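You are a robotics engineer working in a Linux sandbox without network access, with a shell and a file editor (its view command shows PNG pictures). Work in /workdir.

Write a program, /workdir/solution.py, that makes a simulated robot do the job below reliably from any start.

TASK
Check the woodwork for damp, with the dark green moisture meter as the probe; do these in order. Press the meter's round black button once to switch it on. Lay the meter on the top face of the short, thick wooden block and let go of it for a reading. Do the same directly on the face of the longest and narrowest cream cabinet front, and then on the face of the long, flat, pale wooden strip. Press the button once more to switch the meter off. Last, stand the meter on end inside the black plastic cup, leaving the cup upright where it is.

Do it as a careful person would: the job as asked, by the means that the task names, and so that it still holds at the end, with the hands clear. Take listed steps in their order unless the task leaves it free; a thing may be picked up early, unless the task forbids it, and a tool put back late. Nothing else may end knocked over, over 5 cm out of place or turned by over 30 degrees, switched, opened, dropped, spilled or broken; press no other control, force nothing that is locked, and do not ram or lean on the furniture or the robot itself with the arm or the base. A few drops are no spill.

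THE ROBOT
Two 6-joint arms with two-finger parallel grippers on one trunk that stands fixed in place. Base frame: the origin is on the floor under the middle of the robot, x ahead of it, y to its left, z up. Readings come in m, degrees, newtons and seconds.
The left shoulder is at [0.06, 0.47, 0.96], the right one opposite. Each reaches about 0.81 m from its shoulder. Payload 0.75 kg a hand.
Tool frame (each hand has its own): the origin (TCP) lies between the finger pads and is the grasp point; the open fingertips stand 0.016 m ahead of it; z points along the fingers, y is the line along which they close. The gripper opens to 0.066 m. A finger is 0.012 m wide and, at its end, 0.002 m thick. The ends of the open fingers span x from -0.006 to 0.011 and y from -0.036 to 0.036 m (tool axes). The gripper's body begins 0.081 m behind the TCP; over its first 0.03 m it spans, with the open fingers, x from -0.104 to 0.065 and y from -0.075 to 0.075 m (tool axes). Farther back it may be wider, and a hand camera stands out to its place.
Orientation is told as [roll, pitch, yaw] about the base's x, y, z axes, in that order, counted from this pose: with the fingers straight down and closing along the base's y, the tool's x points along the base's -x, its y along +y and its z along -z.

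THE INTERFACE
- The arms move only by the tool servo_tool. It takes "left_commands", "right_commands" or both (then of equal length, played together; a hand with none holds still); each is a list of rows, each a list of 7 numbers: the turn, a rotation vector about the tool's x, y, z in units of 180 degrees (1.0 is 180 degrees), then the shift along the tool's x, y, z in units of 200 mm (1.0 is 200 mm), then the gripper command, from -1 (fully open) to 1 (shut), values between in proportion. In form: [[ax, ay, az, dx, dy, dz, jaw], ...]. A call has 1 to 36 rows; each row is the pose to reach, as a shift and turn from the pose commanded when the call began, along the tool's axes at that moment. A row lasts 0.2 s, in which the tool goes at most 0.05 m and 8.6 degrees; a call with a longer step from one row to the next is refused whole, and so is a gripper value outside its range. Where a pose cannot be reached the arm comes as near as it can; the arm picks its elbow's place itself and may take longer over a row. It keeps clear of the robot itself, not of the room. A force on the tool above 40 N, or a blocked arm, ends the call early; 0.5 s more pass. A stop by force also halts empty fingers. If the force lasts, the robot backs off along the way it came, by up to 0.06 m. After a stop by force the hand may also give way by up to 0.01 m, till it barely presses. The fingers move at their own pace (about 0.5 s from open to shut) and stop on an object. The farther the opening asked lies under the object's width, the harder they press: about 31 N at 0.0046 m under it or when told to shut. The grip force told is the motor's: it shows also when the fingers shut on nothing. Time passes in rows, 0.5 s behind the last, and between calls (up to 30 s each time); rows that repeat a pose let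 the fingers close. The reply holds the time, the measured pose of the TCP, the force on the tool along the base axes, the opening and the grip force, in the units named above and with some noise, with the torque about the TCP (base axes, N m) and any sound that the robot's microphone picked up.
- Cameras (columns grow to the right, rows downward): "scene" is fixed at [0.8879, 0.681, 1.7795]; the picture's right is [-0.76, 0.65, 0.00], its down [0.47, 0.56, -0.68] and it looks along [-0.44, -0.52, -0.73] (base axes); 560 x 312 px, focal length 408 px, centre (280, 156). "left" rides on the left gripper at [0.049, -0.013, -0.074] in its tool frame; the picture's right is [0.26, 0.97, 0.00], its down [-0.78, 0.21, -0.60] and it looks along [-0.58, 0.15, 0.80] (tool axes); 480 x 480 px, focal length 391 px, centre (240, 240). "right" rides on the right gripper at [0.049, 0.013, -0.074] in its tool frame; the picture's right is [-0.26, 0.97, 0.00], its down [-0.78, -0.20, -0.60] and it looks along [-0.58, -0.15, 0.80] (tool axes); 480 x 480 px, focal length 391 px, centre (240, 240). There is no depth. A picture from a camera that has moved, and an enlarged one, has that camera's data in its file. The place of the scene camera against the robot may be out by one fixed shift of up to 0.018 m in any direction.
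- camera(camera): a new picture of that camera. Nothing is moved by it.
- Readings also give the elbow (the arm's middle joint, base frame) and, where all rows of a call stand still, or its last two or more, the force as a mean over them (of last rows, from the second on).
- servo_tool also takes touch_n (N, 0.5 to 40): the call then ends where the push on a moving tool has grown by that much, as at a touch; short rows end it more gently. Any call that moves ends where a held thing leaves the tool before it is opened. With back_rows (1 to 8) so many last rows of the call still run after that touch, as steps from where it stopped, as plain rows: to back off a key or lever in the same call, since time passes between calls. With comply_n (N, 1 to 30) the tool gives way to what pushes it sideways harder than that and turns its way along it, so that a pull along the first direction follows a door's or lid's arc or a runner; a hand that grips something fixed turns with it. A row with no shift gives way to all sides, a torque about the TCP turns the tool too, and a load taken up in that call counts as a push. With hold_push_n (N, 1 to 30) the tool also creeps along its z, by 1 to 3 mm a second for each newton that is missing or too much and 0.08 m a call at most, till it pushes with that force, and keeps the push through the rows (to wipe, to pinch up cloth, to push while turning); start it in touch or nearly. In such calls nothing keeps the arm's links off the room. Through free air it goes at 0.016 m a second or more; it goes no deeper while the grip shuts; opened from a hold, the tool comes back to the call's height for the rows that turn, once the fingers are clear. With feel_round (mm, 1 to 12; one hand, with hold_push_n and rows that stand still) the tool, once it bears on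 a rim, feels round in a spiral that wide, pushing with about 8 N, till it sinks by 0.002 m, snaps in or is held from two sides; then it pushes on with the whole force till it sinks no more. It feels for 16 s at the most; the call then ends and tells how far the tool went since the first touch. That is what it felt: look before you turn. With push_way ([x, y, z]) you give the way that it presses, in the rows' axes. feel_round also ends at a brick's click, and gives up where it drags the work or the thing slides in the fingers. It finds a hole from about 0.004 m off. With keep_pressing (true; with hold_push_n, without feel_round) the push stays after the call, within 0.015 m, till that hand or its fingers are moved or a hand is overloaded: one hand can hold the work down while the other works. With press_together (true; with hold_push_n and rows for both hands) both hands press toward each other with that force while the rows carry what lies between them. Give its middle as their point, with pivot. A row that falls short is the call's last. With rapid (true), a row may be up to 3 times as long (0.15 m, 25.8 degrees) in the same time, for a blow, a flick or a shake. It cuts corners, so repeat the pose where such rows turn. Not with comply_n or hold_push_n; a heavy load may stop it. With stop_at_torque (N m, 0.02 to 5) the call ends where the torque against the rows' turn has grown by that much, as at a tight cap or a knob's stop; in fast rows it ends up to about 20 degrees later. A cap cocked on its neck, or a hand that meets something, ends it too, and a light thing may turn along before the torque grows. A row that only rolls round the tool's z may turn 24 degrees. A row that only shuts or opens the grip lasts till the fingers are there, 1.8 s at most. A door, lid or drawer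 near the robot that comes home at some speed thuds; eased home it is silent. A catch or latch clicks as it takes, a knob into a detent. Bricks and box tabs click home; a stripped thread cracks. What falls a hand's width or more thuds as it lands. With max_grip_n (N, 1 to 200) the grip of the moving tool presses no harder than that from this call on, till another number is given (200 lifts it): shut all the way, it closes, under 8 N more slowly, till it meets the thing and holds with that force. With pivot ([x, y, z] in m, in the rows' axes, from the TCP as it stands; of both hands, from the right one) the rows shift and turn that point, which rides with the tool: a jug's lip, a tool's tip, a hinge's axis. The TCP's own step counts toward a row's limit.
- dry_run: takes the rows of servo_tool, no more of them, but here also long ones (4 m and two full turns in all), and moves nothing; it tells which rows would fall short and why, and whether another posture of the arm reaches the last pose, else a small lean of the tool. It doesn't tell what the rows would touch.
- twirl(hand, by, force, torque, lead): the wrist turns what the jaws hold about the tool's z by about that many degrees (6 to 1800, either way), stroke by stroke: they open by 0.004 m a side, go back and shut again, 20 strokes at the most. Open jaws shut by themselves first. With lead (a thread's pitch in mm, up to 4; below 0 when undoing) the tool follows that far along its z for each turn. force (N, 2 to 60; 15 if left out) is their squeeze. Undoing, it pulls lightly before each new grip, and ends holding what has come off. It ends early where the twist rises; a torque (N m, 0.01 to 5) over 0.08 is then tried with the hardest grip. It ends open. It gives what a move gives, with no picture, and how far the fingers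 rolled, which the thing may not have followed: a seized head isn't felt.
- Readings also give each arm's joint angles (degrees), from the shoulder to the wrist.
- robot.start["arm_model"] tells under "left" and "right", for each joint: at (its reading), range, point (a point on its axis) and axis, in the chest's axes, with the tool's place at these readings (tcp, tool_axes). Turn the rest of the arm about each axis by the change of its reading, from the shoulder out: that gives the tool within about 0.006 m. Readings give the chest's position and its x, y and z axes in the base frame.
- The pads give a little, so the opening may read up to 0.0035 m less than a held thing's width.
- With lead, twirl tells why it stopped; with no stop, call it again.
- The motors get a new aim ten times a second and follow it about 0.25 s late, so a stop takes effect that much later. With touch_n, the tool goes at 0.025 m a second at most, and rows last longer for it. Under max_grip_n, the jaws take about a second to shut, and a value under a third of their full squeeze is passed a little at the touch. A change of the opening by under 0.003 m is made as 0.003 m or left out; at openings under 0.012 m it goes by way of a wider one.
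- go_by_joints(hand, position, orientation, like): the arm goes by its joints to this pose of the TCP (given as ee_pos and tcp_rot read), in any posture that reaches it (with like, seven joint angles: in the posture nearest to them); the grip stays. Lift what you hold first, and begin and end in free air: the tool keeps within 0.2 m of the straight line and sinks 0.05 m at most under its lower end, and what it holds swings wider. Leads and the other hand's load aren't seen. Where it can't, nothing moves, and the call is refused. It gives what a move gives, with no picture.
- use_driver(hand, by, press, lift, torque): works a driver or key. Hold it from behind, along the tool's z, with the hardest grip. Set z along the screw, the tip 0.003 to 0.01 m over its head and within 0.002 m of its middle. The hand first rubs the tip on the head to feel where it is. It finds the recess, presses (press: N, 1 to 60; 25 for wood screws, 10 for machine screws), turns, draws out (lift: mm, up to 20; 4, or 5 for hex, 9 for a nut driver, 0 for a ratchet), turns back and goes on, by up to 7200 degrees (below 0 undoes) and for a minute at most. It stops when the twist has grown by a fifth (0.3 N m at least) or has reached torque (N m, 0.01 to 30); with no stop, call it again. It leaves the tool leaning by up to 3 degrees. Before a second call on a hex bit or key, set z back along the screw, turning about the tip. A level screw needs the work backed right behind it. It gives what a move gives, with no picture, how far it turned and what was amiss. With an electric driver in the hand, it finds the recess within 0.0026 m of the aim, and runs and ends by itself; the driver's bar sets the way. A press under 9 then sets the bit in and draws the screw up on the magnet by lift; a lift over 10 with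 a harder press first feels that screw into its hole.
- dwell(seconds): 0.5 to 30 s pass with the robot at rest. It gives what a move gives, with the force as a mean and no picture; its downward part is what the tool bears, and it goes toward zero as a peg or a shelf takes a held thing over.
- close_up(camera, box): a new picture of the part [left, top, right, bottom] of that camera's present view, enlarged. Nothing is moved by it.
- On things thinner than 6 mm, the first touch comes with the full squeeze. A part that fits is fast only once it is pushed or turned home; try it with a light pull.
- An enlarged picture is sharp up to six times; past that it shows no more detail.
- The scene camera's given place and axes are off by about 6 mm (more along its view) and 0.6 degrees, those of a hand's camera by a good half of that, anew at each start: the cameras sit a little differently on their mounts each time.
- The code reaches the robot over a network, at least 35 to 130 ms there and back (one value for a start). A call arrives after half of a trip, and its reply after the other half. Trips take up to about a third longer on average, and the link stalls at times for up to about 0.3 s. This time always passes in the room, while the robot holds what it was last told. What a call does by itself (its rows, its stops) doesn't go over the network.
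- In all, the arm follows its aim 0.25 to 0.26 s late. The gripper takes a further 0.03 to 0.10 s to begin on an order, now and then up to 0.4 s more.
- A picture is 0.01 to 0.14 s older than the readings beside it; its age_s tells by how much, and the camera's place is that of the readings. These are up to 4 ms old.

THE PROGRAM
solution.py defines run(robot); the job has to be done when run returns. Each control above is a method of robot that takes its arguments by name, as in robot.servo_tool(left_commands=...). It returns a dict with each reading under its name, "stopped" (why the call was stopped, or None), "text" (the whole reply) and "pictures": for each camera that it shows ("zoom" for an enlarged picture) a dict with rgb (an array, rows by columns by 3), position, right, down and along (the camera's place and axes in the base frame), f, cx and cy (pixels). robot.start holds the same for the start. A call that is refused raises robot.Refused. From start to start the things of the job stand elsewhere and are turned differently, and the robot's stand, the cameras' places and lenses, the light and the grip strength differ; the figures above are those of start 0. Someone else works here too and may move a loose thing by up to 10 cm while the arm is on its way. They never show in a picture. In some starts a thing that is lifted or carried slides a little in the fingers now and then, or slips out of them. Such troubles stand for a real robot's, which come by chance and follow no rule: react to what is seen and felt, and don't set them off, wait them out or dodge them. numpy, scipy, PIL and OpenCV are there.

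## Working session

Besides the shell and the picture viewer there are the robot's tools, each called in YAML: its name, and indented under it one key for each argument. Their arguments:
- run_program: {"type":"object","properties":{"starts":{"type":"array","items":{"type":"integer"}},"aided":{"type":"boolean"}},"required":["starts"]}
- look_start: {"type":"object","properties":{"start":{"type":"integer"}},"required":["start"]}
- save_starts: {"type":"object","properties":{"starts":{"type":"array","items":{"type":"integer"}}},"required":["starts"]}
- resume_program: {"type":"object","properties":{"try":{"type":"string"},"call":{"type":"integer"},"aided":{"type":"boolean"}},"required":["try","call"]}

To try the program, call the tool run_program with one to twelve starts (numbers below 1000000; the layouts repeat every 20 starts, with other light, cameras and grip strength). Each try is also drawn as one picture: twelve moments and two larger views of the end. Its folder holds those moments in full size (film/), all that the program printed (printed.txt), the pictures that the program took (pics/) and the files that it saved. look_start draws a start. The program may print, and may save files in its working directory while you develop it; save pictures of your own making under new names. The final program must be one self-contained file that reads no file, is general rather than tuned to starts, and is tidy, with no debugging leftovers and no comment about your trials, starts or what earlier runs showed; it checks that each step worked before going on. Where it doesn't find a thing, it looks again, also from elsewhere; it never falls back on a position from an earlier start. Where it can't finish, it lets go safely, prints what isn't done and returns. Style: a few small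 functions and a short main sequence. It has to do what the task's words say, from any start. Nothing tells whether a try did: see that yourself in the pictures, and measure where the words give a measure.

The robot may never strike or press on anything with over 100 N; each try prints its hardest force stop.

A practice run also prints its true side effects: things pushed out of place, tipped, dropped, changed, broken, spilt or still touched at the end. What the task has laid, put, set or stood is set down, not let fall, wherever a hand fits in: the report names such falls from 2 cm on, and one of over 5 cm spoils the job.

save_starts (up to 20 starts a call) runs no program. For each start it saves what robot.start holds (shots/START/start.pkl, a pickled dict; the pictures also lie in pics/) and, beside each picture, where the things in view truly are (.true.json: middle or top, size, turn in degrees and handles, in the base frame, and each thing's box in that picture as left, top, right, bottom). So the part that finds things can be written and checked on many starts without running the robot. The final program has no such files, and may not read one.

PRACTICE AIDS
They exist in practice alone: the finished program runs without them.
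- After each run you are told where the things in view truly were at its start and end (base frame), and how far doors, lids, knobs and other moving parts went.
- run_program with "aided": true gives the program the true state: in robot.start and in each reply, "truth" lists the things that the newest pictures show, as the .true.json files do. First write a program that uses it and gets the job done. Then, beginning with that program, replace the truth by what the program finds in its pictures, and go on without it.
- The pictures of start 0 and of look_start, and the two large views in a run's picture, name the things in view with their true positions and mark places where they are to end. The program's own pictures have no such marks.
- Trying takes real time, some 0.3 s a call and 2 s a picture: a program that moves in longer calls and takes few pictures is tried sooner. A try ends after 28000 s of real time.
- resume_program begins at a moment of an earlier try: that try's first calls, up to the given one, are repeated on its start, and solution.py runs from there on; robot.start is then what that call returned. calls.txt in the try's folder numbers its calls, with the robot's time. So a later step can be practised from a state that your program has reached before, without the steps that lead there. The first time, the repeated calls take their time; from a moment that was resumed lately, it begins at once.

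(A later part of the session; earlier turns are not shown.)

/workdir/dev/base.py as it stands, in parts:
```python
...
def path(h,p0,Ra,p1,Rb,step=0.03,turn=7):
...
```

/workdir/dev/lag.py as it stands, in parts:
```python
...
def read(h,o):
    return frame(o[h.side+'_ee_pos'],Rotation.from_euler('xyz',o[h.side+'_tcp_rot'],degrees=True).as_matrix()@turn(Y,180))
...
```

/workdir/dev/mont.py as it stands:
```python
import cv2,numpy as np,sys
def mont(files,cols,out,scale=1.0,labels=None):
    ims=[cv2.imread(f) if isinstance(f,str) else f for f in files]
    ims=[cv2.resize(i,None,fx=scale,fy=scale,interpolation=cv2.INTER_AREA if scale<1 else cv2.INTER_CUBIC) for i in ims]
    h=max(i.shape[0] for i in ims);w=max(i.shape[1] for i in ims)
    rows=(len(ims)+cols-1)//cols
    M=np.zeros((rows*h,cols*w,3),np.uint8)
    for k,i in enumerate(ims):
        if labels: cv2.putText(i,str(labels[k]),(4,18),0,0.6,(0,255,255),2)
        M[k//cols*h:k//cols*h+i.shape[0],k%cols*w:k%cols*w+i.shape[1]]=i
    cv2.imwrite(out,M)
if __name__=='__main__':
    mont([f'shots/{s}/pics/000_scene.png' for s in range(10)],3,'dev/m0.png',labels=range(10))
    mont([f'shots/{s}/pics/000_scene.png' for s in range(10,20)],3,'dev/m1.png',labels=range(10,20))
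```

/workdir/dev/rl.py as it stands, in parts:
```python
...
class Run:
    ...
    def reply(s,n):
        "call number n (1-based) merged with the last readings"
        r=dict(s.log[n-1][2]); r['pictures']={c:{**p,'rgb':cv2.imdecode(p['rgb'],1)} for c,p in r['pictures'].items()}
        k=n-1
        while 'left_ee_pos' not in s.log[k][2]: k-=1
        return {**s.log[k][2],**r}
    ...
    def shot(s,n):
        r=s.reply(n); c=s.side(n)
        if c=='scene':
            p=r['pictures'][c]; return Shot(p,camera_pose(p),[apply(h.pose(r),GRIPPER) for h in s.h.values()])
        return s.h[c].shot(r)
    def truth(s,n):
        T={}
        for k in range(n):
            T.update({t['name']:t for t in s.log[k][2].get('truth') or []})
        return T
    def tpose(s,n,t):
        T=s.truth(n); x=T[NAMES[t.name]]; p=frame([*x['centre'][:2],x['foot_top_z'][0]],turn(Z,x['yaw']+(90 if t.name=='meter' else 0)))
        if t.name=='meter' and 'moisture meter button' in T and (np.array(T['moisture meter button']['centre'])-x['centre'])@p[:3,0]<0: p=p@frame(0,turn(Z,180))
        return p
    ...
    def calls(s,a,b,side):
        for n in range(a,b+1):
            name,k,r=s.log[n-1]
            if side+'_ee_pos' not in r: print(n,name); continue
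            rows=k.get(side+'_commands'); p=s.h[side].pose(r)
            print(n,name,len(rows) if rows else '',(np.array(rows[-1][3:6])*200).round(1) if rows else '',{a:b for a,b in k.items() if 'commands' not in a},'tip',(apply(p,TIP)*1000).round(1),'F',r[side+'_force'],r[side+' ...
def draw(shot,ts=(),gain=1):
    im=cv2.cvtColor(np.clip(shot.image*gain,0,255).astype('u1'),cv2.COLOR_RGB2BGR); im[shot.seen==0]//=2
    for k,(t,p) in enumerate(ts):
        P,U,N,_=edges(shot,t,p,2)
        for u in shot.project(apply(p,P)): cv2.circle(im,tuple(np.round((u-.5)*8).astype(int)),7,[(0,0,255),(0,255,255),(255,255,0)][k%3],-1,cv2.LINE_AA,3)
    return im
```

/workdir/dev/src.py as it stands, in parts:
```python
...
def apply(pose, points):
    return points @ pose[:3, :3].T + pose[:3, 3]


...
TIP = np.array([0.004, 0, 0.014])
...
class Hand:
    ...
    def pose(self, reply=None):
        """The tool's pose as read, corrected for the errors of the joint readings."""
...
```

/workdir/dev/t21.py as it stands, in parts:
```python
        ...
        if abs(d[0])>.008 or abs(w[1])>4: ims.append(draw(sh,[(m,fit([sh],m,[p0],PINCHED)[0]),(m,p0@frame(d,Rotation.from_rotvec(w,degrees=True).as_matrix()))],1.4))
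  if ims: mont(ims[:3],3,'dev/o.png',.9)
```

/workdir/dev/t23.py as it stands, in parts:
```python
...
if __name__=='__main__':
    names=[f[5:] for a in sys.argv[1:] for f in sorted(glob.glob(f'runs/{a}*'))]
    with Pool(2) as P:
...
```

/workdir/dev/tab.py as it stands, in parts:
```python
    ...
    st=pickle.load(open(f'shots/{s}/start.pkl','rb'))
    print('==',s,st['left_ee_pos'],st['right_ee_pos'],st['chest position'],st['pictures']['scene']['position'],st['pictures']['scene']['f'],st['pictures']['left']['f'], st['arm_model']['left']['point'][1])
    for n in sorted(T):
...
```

run_program:
  starts: [120,121,122,123,124,125,126,127,128,129,130,132]
  aided: true

```text
start 120: the program ran to its end; ended at 483 s after 288 calls; force stops 1, the hardest at 40 N; side effects: none; picture: runs/022_start120/film.png
truly, at the start (base frame, m): moisture meter button middle [0.445, -0.248, 0.889], slid to -0.0 (shut 0.0, open 0.004); moisture meter middle [0.457, -0.256, 0.871], turned -123.0 degrees; glued corner block middle [0.682, -0.27, 0.877], turned -12.0 degrees; narrow cabinet front middle [0.405, 0.228, 0.848], turned 88.0 degrees; maple stile middle [0.418, 0.08, 0.859], turned 89.0 degrees; black plastic cup middle [0.555, -0.129, 0.887], turned 90.0 degrees; right hinge arm middle [0.316, -0.289, 0.89], turned to -0.0 degrees (shut 0.0, open 80.0); short cabinet front middle [0.471, 0.142, 0.829], turned 89.0 degrees
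truly, at the end (base frame, m): moisture meter button middle [0.54, -0.129, 0.917], slid to -0.0 (shut 0.0, open 0.004); moisture meter middle [0.558, -0.129, 0.903], turned 91.0 degrees; glued corner block middle [0.682, -0.27, 0.877], turned -11.0 degrees; narrow cabinet front middle [0.405, 0.228, 0.848], turned 88.0 degrees; maple stile middle [0.417, 0.081, 0.859], turned 89.0 degrees; black plastic cup middle [0.556, -0.129, 0.887], turned 92.0 degrees; right hinge arm middle [0.316, -0.289, 0.89], turned to -0.0 degrees (shut 0.0, open 80.0); left hinge arm middle [0.32, -0.67, 0.89], turned to -0.0 degrees (shut 0.0, open 80.0); plain cabinet front middle [0.526, -0.505, 0.829], turned 89.0 degrees; hinged cabinet front middle [0.553, -0.485, 0.85], turned 91.0 degrees
truly, parts that move: moisture meter button slides from 0 (shut) to 4 (open) mm: -0 at the start, -0 to 3.8 on the way, -0 at the end; right hinge arm turns from 0 (shut) to 80 (open) degrees: -0 at the start, -0 to -0 on the way, -0 at the end; left hinge arm turns from 0 (shut) to 80 (open) degrees: -0 at the start, -0 to -0 on the way, -0 at the end
[104 197s] MISHAP the meter is not where it was
[112 212s] MISHAP the meter is not where it was

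start 121: the program ran to its end; ended at 451 s after 279 calls; force stops 0; side effects: none; picture: runs/022_start121/film.png
truly, at the start (base frame, m): moisture meter button middle [0.409, -0.375, 0.889], slid to -0.0 (shut 0.0, open 0.004); moisture meter middle [0.423, -0.377, 0.871], turned -97.0 degrees; glued corner block middle [0.681, -0.377, 0.877], turned -21.0 degrees; narrow cabinet front middle [0.405, 0.078, 0.848], turned 88.0 degrees; maple stile middle [0.418, -0.07, 0.859], turned 89.0 degrees; black plastic cup middle [0.555, -0.279, 0.887], turned 90.0 degrees; right hinge arm middle [0.316, -0.439, 0.89], turned to -0.0 degrees (shut 0.0, open 80.0); hinged cabinet front middle [0.553, -0.635, 0.85], turned 91.0 degrees
truly, at the end (base frame, m): moisture meter button middle [0.541, -0.306, 0.917], slid to -0.0 (shut 0.0, open 0.004); moisture meter middle [0.55, -0.291, 0.903], turned 150.0 degrees; glued corner block middle [0.681, -0.377, 0.877], turned -21.0 degrees; narrow cabinet front middle [0.405, 0.078, 0.848], turned 88.0 degrees; maple stile middle [0.418, -0.069, 0.859], turned 89.0 degrees; black plastic cup middle [0.55, -0.29, 0.887], turned 85.0 degrees; right hinge arm middle [0.316, -0.439, 0.89], turned to -0.0 degrees (shut 0.0, open 80.0); left hinge arm middle [0.32, -0.82, 0.89], turned to -0.0 degrees (shut 0.0, open 80.0)
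truly, parts that move: moisture meter button slides from 0 (shut) to 4 (open) mm: -0 at the start, -0 to -0 on the way, -0 at the end; right hinge arm turns from 0 (shut) to 80 (open) degrees: -0 at the start, -0 to -0 on the way, -0 at the end; left hinge arm turns from 0 (shut) to 80 (open) degrees: -0 at the start, -0 to -0 on the way, -0 at the end

start 122: the program ran to its end; ended at 442 s after 279 calls; force stops 0; side effects: none; picture: runs/022_start122/film.png
truly, at the start (base frame, m): moisture meter button middle [0.598, -0.352, 0.889], slid to -0.0 (shut 0.0, open 0.004); moisture meter middle [0.584, -0.352, 0.871], turned 89.0 degrees; glued corner block middle [0.731, -0.353, 0.877], turned -73.0 degrees; narrow cabinet front middle [0.405, 0.128, 0.848], turned 88.0 degrees; maple stile middle [0.418, -0.02, 0.859], turned 89.0 degrees; black plastic cup middle [0.555, -0.229, 0.887], turned 90.0 degrees; left hinge arm middle [0.32, -0.77, 0.89], turned to -0.0 degrees (shut 0.0, open 80.0); right hinge arm middle [0.316, -0.389, 0.89], turned to -0.0 degrees (shut 0.0, open 80.0); plain cabinet front middle [0.526, -0.605, 0.829], turned 89.0 degrees
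truly, at the end (base frame, m): moisture meter button middle [0.538, -0.227, 0.889], slid to -0.0 (shut 0.0, open 0.004); moisture meter middle [0.556, -0.23, 0.903], turned -99.0 degrees; glued corner block middle [0.731, -0.353, 0.877], turned -73.0 degrees; narrow cabinet front middle [0.405, 0.128, 0.848], turned 88.0 degrees; maple stile middle [0.418, -0.019, 0.859], turned 89.0 degrees; black plastic cup middle [0.556, -0.23, 0.887], turned 90.0 degrees; right hinge arm middle [0.316, -0.389, 0.89], turned to -0.0 degrees (shut 0.0, open 80.0); left hinge arm middle [0.32, -0.77, 0.89], turned to -0.0 degrees (shut 0.0, open 80.0); hinged cabinet front middle [0.553, -0.585, 0.85], turned 91.0 degrees; plain cabinet front middle [0.526, -0.605, 0.829], turned 89.0 degrees
truly, parts that move: moisture meter button slides from 0 (shut) to 4 (open) mm: -0 at the start, -0 to -0 on the way, -0 at the end; left hinge arm turns from 0 (shut) to 80 (open) degrees: -0 at the start, -0 to -0 on the way, -0 at the end; right hinge arm turns from 0 (shut) to 80 (open) degrees: -0 at the start, -0 to -0 on the way, -0 at the end
[209 334s] MISHAP the meter is not where it was

start 123: the program ran to its end; ended at 480 s after 282 calls; force stops 0; side effects: none; picture: runs/022_start123/film.png
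truly, at the start (base frame, m): moisture meter button middle [0.606, -0.287, 0.889], slid to -0.0 (shut 0.0, open 0.004); moisture meter middle [0.62, -0.289, 0.871], turned -97.0 degrees; glued corner block middle [0.73, -0.3, 0.877], turned -94.0 degrees; narrow cabinet front middle [0.455, 0.178, 0.848], turned 88.0 degrees; maple stile middle [0.468, 0.03, 0.859], turned 89.0 degrees; black plastic cup middle [0.605, -0.179, 0.887], turned 90.0 degrees; right hinge arm middle [0.366, -0.339, 0.89], turned to -0.0 degrees (shut 0.0, open 80.0)
truly, at the end (base frame, m): moisture meter button middle [0.595, -0.193, 0.917], slid to -0.0 (shut 0.0, open 0.004); moisture meter middle [0.604, -0.178, 0.903], turned 149.0 degrees; glued corner block middle [0.729, -0.3, 0.877], turned -93.0 degrees; narrow cabinet front middle [0.455, 0.178, 0.848], turned 88.0 degrees; maple stile middle [0.465, 0.031, 0.859], turned 88.0 degrees; black plastic cup middle [0.604, -0.178, 0.887], turned 90.0 degrees; right hinge arm middle [0.366, -0.339, 0.89], turned to -0.0 degrees (shut 0.0, open 80.0); left hinge arm middle [0.37, -0.72, 0.89], turned to -0.0 degrees (shut 0.0, open 80.0)
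truly, parts that move: moisture meter button slides from 0 (shut) to 4 (open) mm: -0 at the start, -0 to -0 on the way, -0 at the end; right hinge arm turns from 0 (shut) to 80 (open) degrees: -0 at the start, -0 to -0 on the way, -0 at the end; left hinge arm turns from 0 (shut) to 80 (open) degrees: -0 at the start, -0 to -0 on the way, -0 at the end

start 124: the program ran to its end; ended at 480 s after 301 calls; force stops 0; side effects: none; picture: runs/022_start124/film.png
truly, at the start (base frame, m): moisture meter button middle [0.595, -0.361, 0.889], slid to -0.0 (shut 0.0, open 0.004); moisture meter middle [0.582, -0.356, 0.871], turned 69.0 degrees; glued corner block middle [0.727, -0.327, 0.877], turned 4.0 degrees; narrow cabinet front middle [0.405, 0.128, 0.848], turned 88.0 degrees; maple stile middle [0.418, -0.02, 0.859], turned 89.0 degrees; black plastic cup middle [0.555, -0.229, 0.887], turned 90.0 degrees; right hinge arm middle [0.316, -0.389, 0.89], turned to -0.0 degrees (shut 0.0, open 80.0)
truly, at the end (base frame, m): moisture meter button middle [0.541, -0.216, 0.889], slid to -0.0 (shut 0.0, open 0.004); moisture meter middle [0.554, -0.227, 0.903], turned -129.0 degrees; glued corner block middle [0.727, -0.327, 0.877], turned 4.0 degrees; narrow cabinet front middle [0.405, 0.128, 0.848], turned 88.0 degrees; maple stile middle [0.418, -0.019, 0.859], turned 89.0 degrees; black plastic cup middle [0.555, -0.227, 0.887], turned 89.0 degrees; right hinge arm middle [0.316, -0.389, 0.89], turned to -0.0 degrees (shut 0.0, open 80.0); left hinge arm middle [0.32, -0.77, 0.89], turned to -0.0 degrees (shut 0.0, open 80.0); hinged cabinet front middle [0.553, -0.585, 0.85], turned 91.0 degrees; plain cabinet front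 middle [0.526, -0.605, 0.829], turned 89.0 degrees
truly, parts that move: moisture meter button slides from 0 (shut) to 4 (open) mm: -0 at the start, -0 to -0 on the way, -0 at the end; right hinge arm turns from 0 (shut) to 80 (open) degrees: -0 at the start, -0 to -0 on the way, -0 at the end; left hinge arm turns from 0 (shut) to 80 (open) degrees: -0 at the start, -0 to -0 on the way, -0 at the end
[249 400s] MISHAP the meter slipped from the fingers

start 125: the program ran to its end; ended at 446 s after 269 calls; force stops 0; side effects: none; picture: runs/022_start125/film.png
truly, at the start (base frame, m): moisture meter button middle [0.443, -0.235, 0.889], slid to -0.0 (shut 0.0, open 0.004); moisture meter middle [0.456, -0.229, 0.871], turned -65.0 degrees; glued corner block middle [0.663, -0.247, 0.877], turned 124.0 degrees; narrow cabinet front middle [0.455, 0.228, 0.848], turned 88.0 degrees; maple stile middle [0.468, 0.08, 0.859], turned 89.0 degrees; black plastic cup middle [0.605, -0.129, 0.887], turned 90.0 degrees; right hinge arm middle [0.366, -0.289, 0.89], turned to -0.0 degrees (shut 0.0, open 80.0); short cabinet front middle [0.521, 0.142, 0.829], turned 89.0 degrees; hinged cabinet front middle [0.603, -0.485, 0.85], turned 91.0 degrees
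truly, at the end (base frame, m): moisture meter button middle [0.582, -0.125, 0.917], slid to -0.0 (shut 0.0, open 0.004); moisture meter middle [0.6, -0.125, 0.903], turned 90.0 degrees; glued corner block middle [0.663, -0.247, 0.877], turned 124.0 degrees; narrow cabinet front middle [0.455, 0.228, 0.848], turned 88.0 degrees; maple stile middle [0.468, 0.08, 0.859], turned 89.0 degrees; black plastic cup middle [0.6, -0.125, 0.887], turned 90.0 degrees; right hinge arm middle [0.366, -0.289, 0.89], turned to -0.0 degrees (shut 0.0, open 80.0); left hinge arm middle [0.37, -0.67, 0.89], turned to -0.0 degrees (shut 0.0, open 80.0)
truly, parts that move: moisture meter button slides from 0 (shut) to 4 (open) mm: -0 at the start, -0 to -0 on the way, -0 at the end; right hinge arm turns from 0 (shut) to 80 (open) degrees: -0 at the start, -0 to -0 on the way, -0 at the end; left hinge arm turns from 0 (shut) to 80 (open) degrees: -0 at the start, -0 to -0 on the way, -0 at the end

start 126: the program ran to its end; ended at 518 s after 297 calls; force stops 1, the hardest at 40 N; side effects: none; picture: runs/022_start126/film.png
truly, at the start (base frame, m): moisture meter button middle [0.394, -0.344, 0.889], slid to -0.0 (shut 0.0, open 0.004); moisture meter middle [0.404, -0.354, 0.871], turned -136.0 degrees; glued corner block middle [0.723, -0.318, 0.877], turned 152.0 degrees; narrow cabinet front middle [0.405, 0.128, 0.848], turned 88.0 degrees; maple stile middle [0.418, -0.02, 0.859], turned 89.0 degrees; black plastic cup middle [0.555, -0.229, 0.887], turned 90.0 degrees; right hinge arm middle [0.316, -0.389, 0.89], turned to -0.0 degrees (shut 0.0, open 80.0); hinged cabinet front middle [0.553, -0.585, 0.85], turned 91.0 degrees;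 plain cabinet front middle [0.526, -0.605, 0.829], turned 89.0 degrees
truly, at the end (base frame, m): moisture meter button middle [0.549, -0.243, 0.917], slid to -0.0 (shut 0.0, open 0.004); moisture meter middle [0.555, -0.227, 0.903], turned 159.0 degrees; glued corner block middle [0.723, -0.318, 0.877], turned 152.0 degrees; narrow cabinet front middle [0.405, 0.128, 0.848], turned 88.0 degrees; maple stile middle [0.418, -0.02, 0.859], turned 89.0 degrees; black plastic cup middle [0.555, -0.227, 0.887], turned 90.0 degrees; right hinge arm middle [0.316, -0.389, 0.89], turned to -0.0 degrees (shut 0.0, open 80.0); left hinge arm middle [0.32, -0.77, 0.89], turned to -0.0 degrees (shut 0.0, open 80.0); hinged cabinet front middle [0.553, -0.585, 0.85], turned 91.0 degrees; plain cabinet front middle [0.526, -0.605, 0.829], turned 89.0 degrees
truly, parts that move: moisture meter button slides from 0 (shut) to 4 (open) mm: -0 at the start, -0 to 3.6 on the way, -0 at the end; right hinge arm turns from 0 (shut) to 80 (open) degrees: -0 at the start, -0 to -0 on the way, -0 at the end; left hinge arm turns from 0 (shut) to 80 (open) degrees: -0 at the start, -0 to -0 on the way, -0 at the end
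[108 202s] MISHAP the meter is not where it was
[116 217s] MISHAP the meter is not where it was
[124 233s] MISHAP the meter is not where it was

start 127: the program ran to its end; ended at 479 s after 278 calls; force stops 0; side effects: none; picture: runs/022_start127/film.png
truly, at the start (base frame, m): moisture meter button middle [0.465, -0.211, 0.889], slid to -0.0 (shut 0.0, open 0.004); moisture meter middle [0.466, -0.225, 0.871], turned -176.0 degrees; glued corner block middle [0.646, -0.255, 0.877], turned 87.0 degrees; narrow cabinet front middle [0.405, 0.228, 0.848], turned 88.0 degrees; maple stile middle [0.418, 0.08, 0.859], turned 89.0 degrees; black plastic cup middle [0.555, -0.129, 0.887], turned 90.0 degrees; right hinge arm middle [0.316, -0.289, 0.89], turned to -0.0 degrees (shut 0.0, open 80.0); short cabinet front middle [0.471, 0.142, 0.829], turned 89.0 degrees
truly, at the end (base frame, m): moisture meter button middle [0.541, -0.125, 0.889], slid to -0.0 (shut 0.0, open 0.004); moisture meter middle [0.558, -0.128, 0.903], turned -99.0 degrees; glued corner block middle [0.645, -0.253, 0.877], turned 87.0 degrees; narrow cabinet front middle [0.405, 0.228, 0.848], turned 88.0 degrees; maple stile middle [0.419, 0.08, 0.859], turned 89.0 degrees; black plastic cup middle [0.558, -0.128, 0.887], turned 90.0 degrees; right hinge arm middle [0.316, -0.289, 0.89], turned to -0.0 degrees (shut 0.0, open 80.0); left hinge arm middle [0.32, -0.67, 0.89], turned to -0.0 degrees (shut 0.0, open 80.0); plain cabinet front middle [0.526, -0.505, 0.829], turned 89.0 degrees; hinged cabinet front middle [0.553, -0.485, 0.85], turned 91.0 degrees
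truly, parts that move: moisture meter button slides from 0 (shut) to 4 (open) mm: -0 at the start, -0 to -0 on the way, -0 at the end; right hinge arm turns from 0 (shut) to 80 (open) degrees: -0 at the start, -0 to -0 on the way, -0 at the end; left hinge arm turns from 0 (shut) to 80 (open) degrees: -0 at the start, -0 to -0 on the way, -0 at the end

start 128: the program ran to its end; ended at 610 s after 365 calls; force stops 0; side effects: black cup tipped; black cup was pushed out of place; black cup was dropped, not set down; picture: runs/022_start128/film.png
truly, at the start (base frame, m): moisture meter button middle [0.399, -0.315, 0.89], slid to -0.0 (shut 0.0, open 0.004); moisture meter middle [0.39, -0.327, 0.873], turned 142.0 degrees; glued corner block middle [0.646, -0.375, 0.877], turned 161.0 degrees; narrow cabinet front middle [0.405, 0.128, 0.848], turned 88.0 degrees; maple stile middle [0.418, -0.02, 0.859], turned 89.0 degrees; black plastic cup middle [0.555, -0.229, 0.887], turned 90.0 degrees; right hinge arm middle [0.316, -0.389, 0.89], turned to -0.0 degrees (shut 0.0, open 80.0)
truly, at the end (base frame, m): moisture meter button middle [0.462, -0.309, 0.872], slid to -0.0 (shut 0.0, open 0.004); moisture meter middle [0.465, -0.326, 0.887], turned -28.0 degrees; glued corner block middle [0.646, -0.375, 0.877], turned 161.0 degrees; narrow cabinet front middle [0.404, 0.128, 0.848], turned 88.0 degrees; maple stile middle [0.414, -0.02, 0.859], turned 88.0 degrees; black plastic cup middle [0.45, -0.365, 0.895], turned -35.0 degrees; right hinge arm middle [0.316, -0.389, 0.89], turned to -0.0 degrees (shut 0.0, open 80.0); left hinge arm middle [0.32, -0.77, 0.89], turned to -0.0 degrees (shut 0.0, open 80.0); hinged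 cabinet front middle [0.553, -0.585, 0.85], turned 91.0 degrees; plain cabinet front middle [0.526, -0.605, 0.829], turned 89.0 degrees
truly, parts that move: moisture meter button slides from 0 (shut) to 4 (open) mm: -0 at the start, -0 to -0 on the way, -0 at the end; right hinge arm turns from 0 (shut) to 80 (open) degrees: -0 at the start, -0 to -0 on the way, -0 at the end; left hinge arm turns from 0 (shut) to 80 (open) degrees: -0 at the start, -0 to -0 on the way, -0 at the end
[270 460s] MISHAP the meter does not stand in the cup
[288 487s] MISHAP the cup is not to be found
[307 517s] MISHAP the cup is not to be found
[326 547s] MISHAP the cup is not to be found
[345 576s] MISHAP the cup is not to be found
[364 606s] MISHAP the cup is not to be found
Stopped: the cup is not to be found. Not done: standing the meter in the cup.

start 129: the program ran to its end; ended at 452 s after 271 calls; force stops 0; side effects: none; picture: runs/022_start129/film.png
truly, at the start (base frame, m): moisture meter button middle [0.452, -0.257, 0.889], slid to -0.0 (shut 0.0, open 0.004); moisture meter middle [0.466, -0.253, 0.871], turned -72.0 degrees; glued corner block middle [0.695, -0.244, 0.877], turned 128.0 degrees; narrow cabinet front middle [0.405, 0.228, 0.848], turned 88.0 degrees; maple stile middle [0.418, 0.08, 0.859], turned 89.0 degrees; black plastic cup middle [0.555, -0.129, 0.887], turned 90.0 degrees; right hinge arm middle [0.316, -0.289, 0.89], turned to -0.0 degrees (shut 0.0, open 80.0); short cabinet front middle [0.471, 0.142, 0.829], turned 89.0 degrees
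truly, at the end (base frame, m): moisture meter button middle [0.539, -0.129, 0.917], slid to -0.0 (shut 0.0, open 0.004); moisture meter middle [0.557, -0.129, 0.903], turned 91.0 degrees; glued corner block middle [0.695, -0.244, 0.877], turned 128.0 degrees; narrow cabinet front middle [0.405, 0.228, 0.848], turned 88.0 degrees; maple stile middle [0.418, 0.081, 0.859], turned 89.0 degrees; black plastic cup middle [0.555, -0.129, 0.887], turned 91.0 degrees; right hinge arm middle [0.316, -0.289, 0.89], turned to -0.0 degrees (shut 0.0, open 80.0); left hinge arm middle [0.32, -0.67, 0.89], turned to -0.0 degrees (shut 0.0, open 80.0); plain cabinet front middle [0.526, -0.505, 0.829], turned 89.0 degrees; hinged cabinet front middle [0.553, -0.485, 0.85], turned 91.0 degrees
truly, parts that move: moisture meter button slides from 0 (shut) to 4 (open) mm: -0 at the start, -0 to -0 on the way, -0 at the end; right hinge arm turns from 0 (shut) to 80 (open) degrees: -0 at the start, -0 to -0 on the way, -0 at the end; left hinge arm turns from 0 (shut) to 80 (open) degrees: -0 at the start, -0 to -0 on the way, -0 at the end

start 130: the program ran to its end; ended at 465 s after 270 calls; force stops 0; side effects: none; picture: runs/022_start130/film.png
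truly, at the start (base frame, m): moisture meter button middle [0.438, -0.228, 0.889], slid to -0.0 (shut 0.0, open 0.004); moisture meter middle [0.452, -0.232, 0.871], turned -108.0 degrees; glued corner block middle [0.744, -0.269, 0.877], turned 25.0 degrees; narrow cabinet front middle [0.455, 0.228, 0.848], turned 88.0 degrees; maple stile middle [0.468, 0.08, 0.859], turned 89.0 degrees; black plastic cup middle [0.605, -0.129, 0.887], turned 90.0 degrees; right hinge arm middle [0.366, -0.289, 0.89], turned to -0.0 degrees (shut 0.0, open 80.0); short cabinet front middle [0.521, 0.142, 0.829], turned 89.0 degrees
truly, at the end (base frame, m): moisture meter button middle [0.59, -0.129, 0.917], slid to -0.0 (shut 0.0, open 0.004); moisture meter middle [0.608, -0.129, 0.903], turned 90.0 degrees; glued corner block middle [0.745, -0.268, 0.877], turned 25.0 degrees; narrow cabinet front middle [0.455, 0.228, 0.848], turned 88.0 degrees; maple stile middle [0.467, 0.08, 0.859], turned 89.0 degrees; black plastic cup middle [0.606, -0.128, 0.887], turned 91.0 degrees; left hinge arm middle [0.37, -0.67, 0.89], turned to -0.0 degrees (shut 0.0, open 80.0); right hinge arm middle [0.366, -0.289, 0.89], turned to -0.0 degrees (shut 0.0, open 80.0)
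truly, parts that move: moisture meter button slides from 0 (shut) to 4 (open) mm: -0 at the start, -0 to -0 on the way, -0 at the end; right hinge arm turns from 0 (shut) to 80 (open) degrees: -0 at the start, -0 to -0 on the way, -0 at the end; left hinge arm turns from 0 (shut) to 80 (open) degrees: -0 at the start, -0 to -0 on the way, -0 at the end

start 132: the program ran to its end; ended at 477 s after 290 calls; force stops 0; side effects: none; picture: runs/022_start132/film.png
truly, at the start (base frame, m): moisture meter button middle [0.423, -0.27, 0.889], slid to -0.0 (shut 0.0, open 0.004); moisture meter middle [0.409, -0.273, 0.871], turned 103.0 degrees; glued corner block middle [0.723, -0.332, 0.877], turned 4.0 degrees; narrow cabinet front middle [0.405, 0.178, 0.848], turned 88.0 degrees; maple stile middle [0.418, 0.03, 0.859], turned 89.0 degrees; black plastic cup middle [0.555, -0.179, 0.887], turned 90.0 degrees; right hinge arm middle [0.316, -0.339, 0.89], turned to -0.0 degrees (shut 0.0, open 80.0); short cabinet front middle [0.471, 0.092, 0.829], turned 89.0 degrees
truly, at the end (base frame, m): moisture meter button middle [0.543, -0.172, 0.889], slid to -0.0 (shut 0.0, open 0.004); moisture meter middle [0.559, -0.181, 0.903], turned -119.0 degrees; glued corner block middle [0.723, -0.332, 0.877], turned 4.0 degrees; narrow cabinet front middle [0.405, 0.178, 0.848], turned 88.0 degrees; maple stile middle [0.418, 0.03, 0.859], turned 89.0 degrees; black plastic cup middle [0.558, -0.18, 0.887], turned 90.0 degrees; right hinge arm middle [0.316, -0.339, 0.89], turned to -0.0 degrees (shut 0.0, open 80.0); left hinge arm middle [0.32, -0.72, 0.89], turned to -0.0 degrees (shut 0.0, open 80.0); plain cabinet front middle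 [0.526, -0.555, 0.829], turned 89.0 degrees; hinged cabinet front middle [0.553, -0.535, 0.85], turned 91.0 degrees
truly, parts that move: moisture meter button slides from 0 (shut) to 4 (open) mm: -0 at the start, -0 to -0 on the way, -0 at the end; right hinge arm turns from 0 (shut) to 80 (open) degrees: -0 at the start, -0 to -0 on the way, -0 at the end; left hinge arm turns from 0 (shut) to 80 (open) degrees: -0 at the start, -0 to -0 on the way, -0 at the end
[114 207s] MISHAP the meter slipped from the fingers
```

View /workdir/runs/022_start128/film.png

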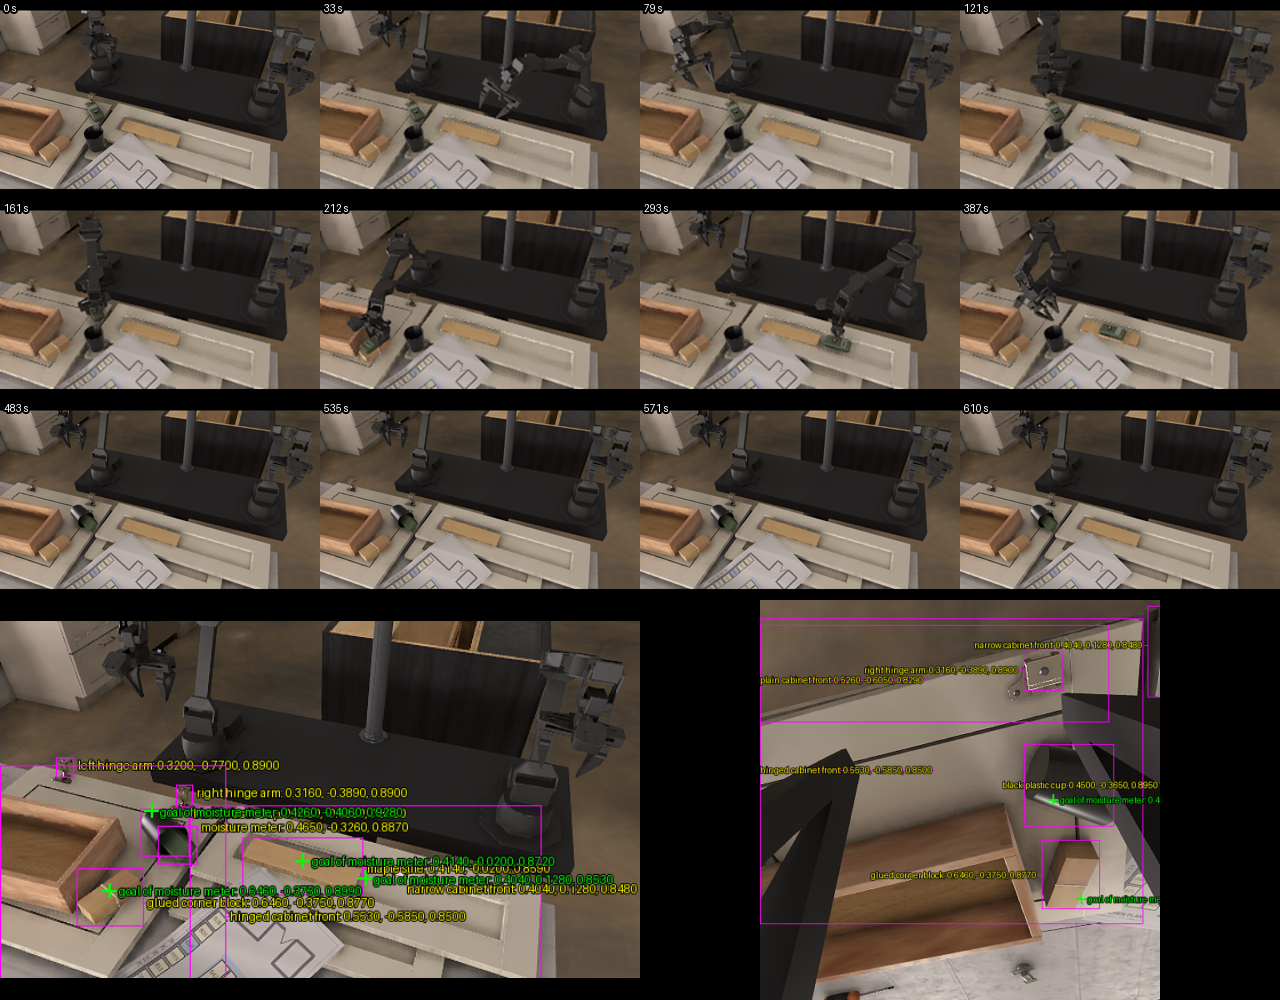

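```bash
cd /workdir && grep -A32 "== standing" runs/022_start128/notes.txt | cut -c1-200; python3 - <<'E'
import sys; sys.path.insert(0,'dev')
from rl import *
r=Run('022_start128'); r.calls(250,272,'right')
E
```

```text
[221 385s] == standing the meter in the cup
[224 388s] rec cup [0.76]
[224 388s]     cup q 0.84 at [ 0.56  -0.228  0.887] yaw 12 err [ 5.   1.1 -0.1] 11.6 tilt 0
[224 388s] green 0.0056055905
[227 392s] rec meter [0.51]
[227 392s]     meter q 0.79 at [ 0.429 -0.007  0.88 ] yaw -92 err [ 6.1 -0.5 -2.3] -1.3 tilt 0
[230 396s] rec cup [0.73]
[230 396s]     cup q 0.87 at [ 0.56  -0.228  0.887] yaw -162 err [5.2 1.2 0.3] 18.0 tilt 0
[231 396s] plan right cup 41.8 lean 45 tip [ 0.038 -0.     0.009] posture [  0.46  49.21  41.52 103.58]
[234 403s]     meter q 0.82 at [ 0.43  -0.003  0.879] yaw -91 err [ 6.5  2.7 -2.9] -0.5 tilt 0
[241 413s] sink 5 [ 0.5  0.7 -1.5] [3.0, 1.4, 6.4]
[248 429s] hold 0.87 [ 6.6  0.2 -5.7] [ 0.2 -9.  -0. ]
[248 429s]     meter q 0.87 at [ 0.562 -0.224  1.053] yaw -124 err [9.8 7.5 0.3] -3.5 tilt 90
[248 429s]     cup q 0.93 at [ 0.559 -0.228  0.887] yaw -161 err [4.4 0.7 0.3] 18.8 tilt 0
[263 451s] sink 16 [-0.7 -1.6 -0.7] [8.0, 2.0, 13.7]
[270 460s]     cup q 0.41 at [ 0.567 -0.232  0.887] yaw -158 err [ 72.4   8.2 -60.7] 27.9 tilt 51
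[270 460s] MISHAP the meter does not stand in the cup
[275 466s] rec cup [0.53]
[275 466s]     cup q 0.17 at [ 0.559 -0.162  0.887] yaw 9 err [ 30.8  21.7 -83.7] 3.3 tilt 48
[275 466s] rec cup [0.43 0.53 0.53 0.5  0.52]
[275 466s]     cup q 0.31 at [ 0.557 -0.174  0.909] yaw -169 err [ 29.3   9.5 -62.4] 4.8 tilt 48
[278 470s] rec cup [0.42]
[278 470s]     cup q 0.19 at [ 0.553 -0.143  0.887] yaw 31 err [  47.2   33.8 -120.7] 21.4 tilt 46
[278 470s] rec cup [0.27 0.32 0.42 0.48 0.46]
[278 470s]     cup q 0.21 at [ 0.553 -0.142  0.88 ] yaw -154 err [  46.8   34.8 -128. ] 15.6 tilt 46
[279 475s] heard thud
[283 479s] rec cup [0.45]
[283 479s]     cup q 0.35 at [ 0.445 -0.367  0.898] yaw -6 err [-5.5 -2.   2.5] 29.3 tilt 86
[283 479s] rec cup [0.44 0.43 0.45 0.49 0.4 ]
[283 479s]     cup q 0.48 at [ 0.441 -0.363  0.924] yaw -174 err [-8.7  2.4 29.1] 41.2 tilt 86
[288 487s] rec cup [0.07]
[288 487s] rec cup [0.11 0.08 0.07 0.05 0.05]
[288 487s] MISHAP the cup is not to be found
250 servo_tool 4 [-4.8  0.6 11.3] {} tip [ 561.8 -223.5 1060.9] F [-19.0, -6.5, -9.3] 0.0544  
251 servo_tool 4 [-7.1  0.7  9.7] {} tip [ 563.3 -223.4 1053.3] F [2.9, 0.8, 6.3] 0.0544  
252 servo_tool 4 [-7.8 -0.5  9.2] {} tip [ 562.  -223.3 1038.5] F [5.9, 2.1, 5.2] 0.0544  
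253 servo_tool 4 [-7.3  0.7  9.5] {} tip [ 561.7 -223.7 1027.6] F [5.0, 1.6, 5.8] 0.0544  
254 servo_tool 4 [-6.9  0.8  9.8] {} tip [ 563.4 -222.7 1022.5] F [10.5, 3.7, 12.3] 0.0544  
255 servo_tool 4 [-8.4 -0.2  8.8] {} tip [ 561.7 -225.1 1005.6] F [-1.4, -0.7, 2.8] 0.0544  
256 servo_tool 4 [-5.9  0.1 10.5] {} tip [ 561.7 -226.2  994.4] F [3.5, 1.1, 5.7] 0.0544  
257 servo_tool 4 [-5.2 -0.5 11. ] {} tip [ 562.7 -224.4  982.5] F [2.2, -0.5, 6.1] 0.0544  
258 servo_tool 4 [-6.9 -0.5  9.9] {} tip [ 563.6 -223.9  975.4] F [4.5, 1.6, 7.9] 0.0544  
259 servo_tool 4 [-7.6 -1.   9.3] {} tip [ 564.8 -223.1  969.3] F [8.5, 3.0, 10.7] 0.0544  
260 servo_tool 4 [-8.6 -1.7  8.6] {} tip [ 562.4 -224.5  955.4] F [7.8, 2.2, 8.9] 0.0544  
261 servo_tool 4 [-6.7 -0.2  9.9] {} tip [ 561.3 -225.1  941.7] F [7.5, 2.6, 9.3] 0.0544  
262 servo_tool 2 [-2.8  0.1  4.1] {} tip [ 561.1 -225.3  936.4] F [8.5, 2.8, 8.1] 0.0544  
263 servo_tool 2 [-2.8  0.1  4.1] {} tip [ 561.4 -225.8  935.3] F [8.0, 2.0, 13.7] 0.0544  
264 servo_tool 5 [0. 0. 0.] {} tip [ 560.2 -225.7  932. ] F [4.8, 0.3, 11.2] 0.0648  
265 servo_tool 4 [ 14.1  -0.8 -20.7] {} tip [ 555.7 -227.   934.4] F [-8.7, -2.2, -3.7] 0.0659  
266 servo_tool 3 [ 14.5   1.7 -17.2] {} tip [ 559.1 -225.7  941.8] F [1.2, -0.2, -10.8] 0.0659  
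267 servo_tool 2 [  8.2   0.  -12.4] {} tip [ 560.6 -224.2  959.2] F [13.9, 5.0, -4.8] 0.0659  
268 servo_tool 8 [-18.6  -1.  -68.4] {} tip [ 534.9 -270.6 1009.5] F [19.0, 4.6, -1.3] 0.0659  
269 dwell   {'seconds': 0.5} tip [ 534.4 -271.  1009.6] F [17.8, 4.1, -2.1] 0.0659  
270 camera
271 servo_tool 5 [0. 0. 0.] {} tip [ 534.3 -271.  1009.6] F [16.6, 3.8, -2.6] 0.0659  
272 servo_tool 7 [ 34.2  -1.5 -49.2] {} tip [ 532.3 -270.5 1063.9] F [0.4, 0.9, -9.8] 0.0659  
```

```bash
cd /workdir && python3 - <<'E'
import sys; sys.path.insert(0,'dev')
from rl import *
r=Run('022_start128'); b=r.b
ims=[draw(r.shot(n),gain=1.6) for n in (234,248,270,275)]
cv2.imwrite('dev/o.png',np.vstack([np.hstack(ims[:2]),np.hstack(ims[2:])]))
for n in (248,270,275):
    T=r.truth(n)
    for k in ('moisture meter','black plastic cup'): print(n,{a:T[k][a] for a in T[k] if a in('centre','size','tilt','yaw','foot_top_z')})
print(r.h['right'].pose(r.reply(263)).round(3))
E
```

```text
248 {'centre': [0.552, -0.231, 1.053], 'size': [0.055, 0.12, 0.026], 'yaw': 150.0, 'tilt': 90, 'foot_top_z': [0.993, 1.113]}
248 {'centre': [0.555, -0.229, 0.887], 'size': [0.084, 0.082, 0.095], 'yaw': 90.0, 'tilt': 0, 'foot_top_z': [0.839, 0.934]}
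270 {'centre': [0.506, -0.254, 0.955], 'size': [0.055, 0.12, 0.026], 'yaw': 158.0, 'tilt': 103, 'foot_top_z': [0.897, 1.014]}
270 {'centre': [0.495, -0.24, 0.948], 'size': [0.084, 0.082, 0.095], 'yaw': 84.0, 'tilt': 51, 'foot_top_z': [0.873, 1.023]}
275 {'centre': [0.544, -0.192, 0.979], 'size': [0.055, 0.12, 0.026], 'yaw': 164.0, 'tilt': 96, 'foot_top_z': [0.919, 1.038]}
275 {'centre': [0.528, -0.184, 0.971], 'size': [0.084, 0.082, 0.095], 'yaw': 96.0, 'tilt': 48, 'foot_top_z': [0.896, 1.046]}
[[ 0.419  0.86   0.292  0.556]
 [ 0.693 -0.511  0.508 -0.236]
 [ 0.586 -0.011 -0.81   0.944]
 [ 0.     0.     0.     1.   ]]
```

View /workdir/dev/o.png

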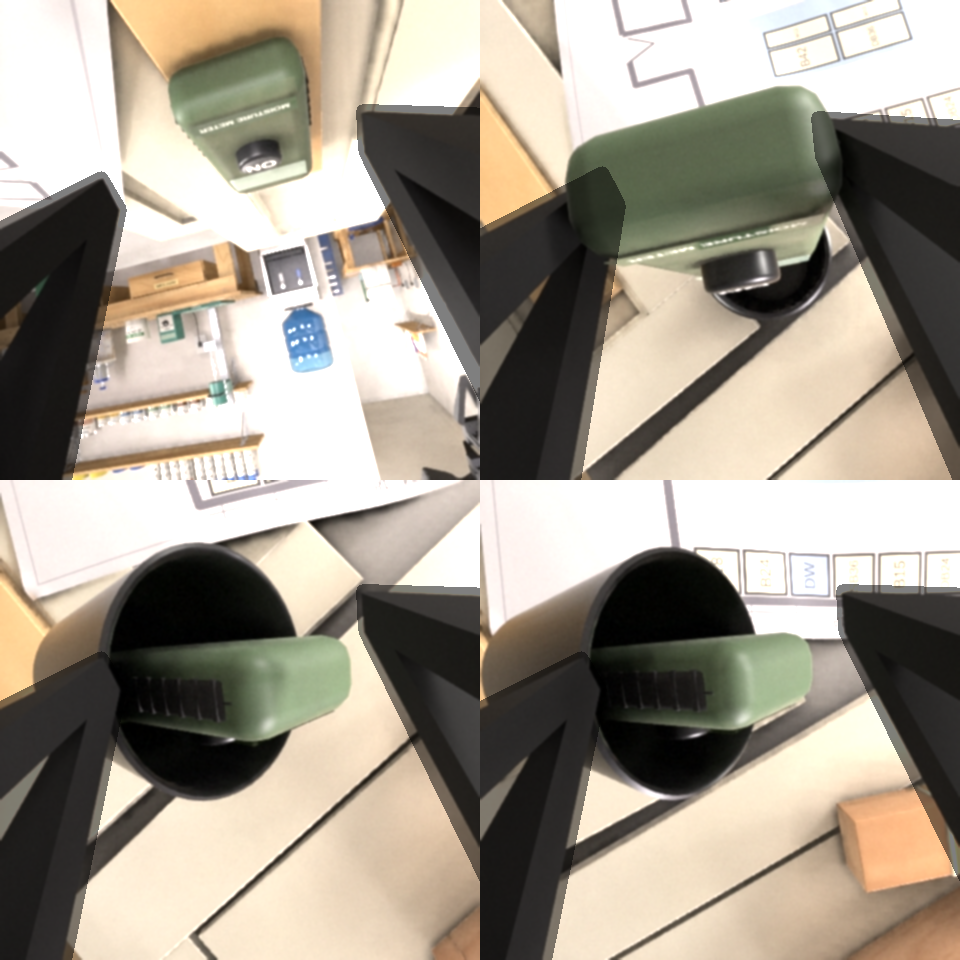

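```bash
cd /workdir && cat > dev/t24.py <<'E'
import sys,re; sys.path.insert(0,'dev')
from rl import *
for f in [f[5:] for a in sys.argv[1:] for f in sorted(glob.glob(f'runs/{a}*'))]:
    L=open(f'runs/{f}/notes.txt').read().splitlines()
    i=[k for k,l in enumerate(L) if '== standing' in l]
    if not i: continue
    h=[k for k in range(i[0],len(L)) if ' hold ' in L[k]]
    if not h: continue
    s=[k for k in range(h[-1],len(L)) if ' sink ' in L[k]][0]; n=int(L[s][1:].split()[0])
    r=Run(f); H=r.h['right']; c0=np.array(r.truth(n)['black plastic cup']['centre']); c1=np.array(r.truth(len(r.log))['black plastic cup']['centre'])
    ps=[H.pose(r.reply(k)) for k in range(n,n+5) if 'right_ee_pos' in r.log[k-1][2]]
    nh=int(L[h[-1]][1:].split()[0]); mt=np.array(r.truth(nh)['moisture meter']['centre']); 
    print(f[4:],'tipz',[round(apply(p,TIP)[2]*1000) for p in ps],'lean',round(np.degrees(np.arccos(-ps[0][2,2]))),'tip-meter true',round((apply(H.pose(r.reply(nh)),TIP)-mt)[2]*1000),'hold',L[h[-1]].split('hold')[1][5:],'cup moved',((c1-c0)*1000).round())
E
python3 dev/t24.py 018 021 022
```

```text
start61 tipz [947, 938, 938, 960, 992] lean 57 tip-meter true 45 hold  [-6.2  0.7 -0.5] [-0.   0.7 -1. ] cup moved [-3. -1.  0.]
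start65 tipz [942, 938, 938, 941, 963] lean 57 tip-meter true 40 hold  [-1.3 -0.5  0.7] [0.2 0.2 0.4] cup moved [-2. -2.  0.]
start66 tipz [941, 937, 937, 953, 994] lean 57 tip-meter true 37 hold  [-0.5 -0.1  1.7] [ 0.1 -0.7 -0.1] cup moved [-2. -1.  0.]
start67 tipz [941, 938, 938, 952, 994] lean 53 tip-meter true 38 hold  [-0.4 -1.1  1.5] [ 0.  -0.9 -0.9] cup moved [-1. -1.  0.]
start68 tipz [945, 937, 938, 954, 995] lean 57 tip-meter true 42 hold  [-4.3 -0.7  0.9] [0.5 0.8 0.3] cup moved [0. 0. 0.]
start71 tipz [940, 936, 943, 947, 963] lean 47 tip-meter true 38 hold  [-2.3 -0.3  1.7] [ 0.5 -0.8 -0.7] cup moved [0. 0. 0.]
start73 tipz [941, 941, 940, 956, 999] lean 53 tip-meter true 37 hold  [-1.9 -0.3  2. ] [ 0.1 -1.6 -0.3] cup moved [-1.  0.  0.]
start74 tipz [943, 943, 948, 960, 1005] lean 44 tip-meter true 41 hold  [ 0.3  0.1 -4.3] [ 0.5  6.4 -0.1] cup moved [0. 0. 0.]
start76 tipz [939, 937, 941, 952, 1000] lean 47 tip-meter true 37 hold  [-2.  -0.4  1.6] [ 0.2 -1.5 -0.3] cup moved [0. 0. 0.]
start77 tipz [939, 937, 937, 944, 961] lean 57 tip-meter true 36 hold  [-0.8 -0.7  1.4] [ 0.  -0.  -0.3] cup moved [-2. -1.  0.]
start78 tipz [939, 939, 941, 963, 1003] lean 52 tip-meter true 35 hold  [ 0.1 -0.1  1.8] [-0.3  1.6 -0.4] cup moved [0. 0. 0.]
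start79 tipz [937, 937, 936, 961, 993] lean 56 tip-meter true 34 hold  [-2.3  0.4  2.3] [0.2 0.6 0.3] cup moved [-2. -3.  0.]
start100 tipz [944, 938, 938, 950, 966] lean 58 tip-meter true 42 hold  [-2.3 -0.1  0.7] [ 0.1  0.5 -0.1] cup moved [-4.  0.  0.]
start102 tipz [938, 936, 939, 945, 962] lean 57 tip-meter true 35 hold  [-0.6 -0.1  1. ] [-0.4 -0.4  0.2] cup moved [-1. -1.  0.]
start103 tipz [946, 938, 938, 950, 965] lean 56 tip-meter true 43 hold  [-3.9  0.   0.4] [ 0.3 -0.3 -0.3] cup moved [-1. -1.  0.]
start104 tipz [939, 936, 936, 947, 962] lean 52 tip-meter true 36 hold  [-1.3  0.1  2.4] [-0.2 -1.1  0.3] cup moved [-1.  0.  0.]
start105 tipz [940, 940, 938, 946, 967] lean 57 tip-meter true 38 hold  [1.7 0.3 2.4] [ 0.3 -0.1 -0.2] cup moved [-1. -1.  0.]
start107 tipz [942, 939, 944, 947, 961] lean 53 tip-meter true 38 hold  [-0.1 -0.5  1.9] [-0.4 -1.5 -0.2] cup moved [-1.  1.  0.]
start109 tipz [944, 938, 938, 952, 997] lean 55 tip-meter true 41 hold  [-2.5  0.1 -2.1] [ 0.2 -2.4  0.3] cup moved [-2.  0.  0.]
start110 tipz [946, 938, 938, 949, 962] lean 56 tip-meter true 42 hold  [-5.1  0.8 -0.8] [ 0.3 -0.  -1.1] cup moved [-1.  0.  0.]
start115 tipz [946, 946, 943, 958, 972] lean 53 tip-meter true 43 hold  [-5.   0.8 -3.7] [-0.2 -3.  -0.1] cup moved [0. 0. 0.]
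start117 tipz [938, 939, 937, 946, 964] lean 46 tip-meter true 35 hold  [-2.   0.3  1.3] [0.3 0.2 0.2] cup moved [-1. -1.  0.]
start119 tipz [940, 939, 939, 963, 997] lean 56 tip-meter true 34 hold  [-3.9 -0.5  2.2] [0.7 1.  0.4] cup moved [ 0. -1.  0.]
start120 tipz [946, 938, 938, 951, 994] lean 57 tip-meter true 43 hold [-4.3 -0.4 -0.2] [-0.1  0.2  0.1] cup moved [-2. -1.  0.]
start121 tipz [947, 940, 946, 962, 1014] lean 39 tip-meter true 44 hold  [-6.5  0.6 -7.7] [ 0.1 -7.2  0.3] cup moved [0. 0. 0.]
start122 tipz [940, 936, 936, 953, 989] lean 58 tip-meter true 38 hold  [0.9 0.3 1.2] [-0.1 -1.1  0. ] cup moved [-2. -1.  0.]
start123 tipz [938, 936, 936, 943, 962] lean 52 tip-meter true 35 hold  [0.  0.7 1.6] [ 0.   0.9 -0.5] cup moved [-2. -1.  0.]
start124 tipz [937, 935, 938, 944, 959] lean 46 tip-meter true 34 hold  [-2.5 -0.4  1.8] [ 0.4 -0.4  0.5] cup moved [-2. -1.  0.]
start125 tipz [945, 946, 950, 967, 1010] lean 37 tip-meter true 42 hold  [ 0.7  0.8 -7. ] [ 0.4 -8.9 -0.1] cup moved [0. 0. 0.]
start126 tipz [947, 939, 942, 961, 1000] lean 52 tip-meter true 44 hold  [-8.6 -0.  -0.9] [ 0.2  1.8 -0.4] cup moved [0. 0. 0.]
start127 tipz [940, 938, 939, 948, 962] lean 58 tip-meter true 37 hold [-0.2 -0.7  1.9] [-0.  -1.7 -0.5] cup moved [ 0. -1.  0.]
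start128 tipz [935, 932, 934, 942, 959] lean 36 tip-meter true 33 hold  [ 6.6  0.2 -5.7] [ 0.2 -9.  -0. ] cup moved [ -96. -123.    8.]
start129 tipz [940, 937, 937, 948, 960] lean 57 tip-meter true 37 hold  [ 1.5 -0.1  2.8] [ 0.2  0.2 -0.3] cup moved [-3.  0.  0.]
start130 tipz [945, 938, 937, 949, 964] lean 56 tip-meter true 42 hold  [-4.3  0.2 -0.4] [-0.1  0.   0.2] cup moved [-2.  0.  0.]
start132 tipz [937, 935, 936, 944, 962] lean 53 tip-meter true 34 hold  [-1.2  0.1  2.8] [-0.3 -1.3  0. ] cup moved [-1. -1.  0.]
```

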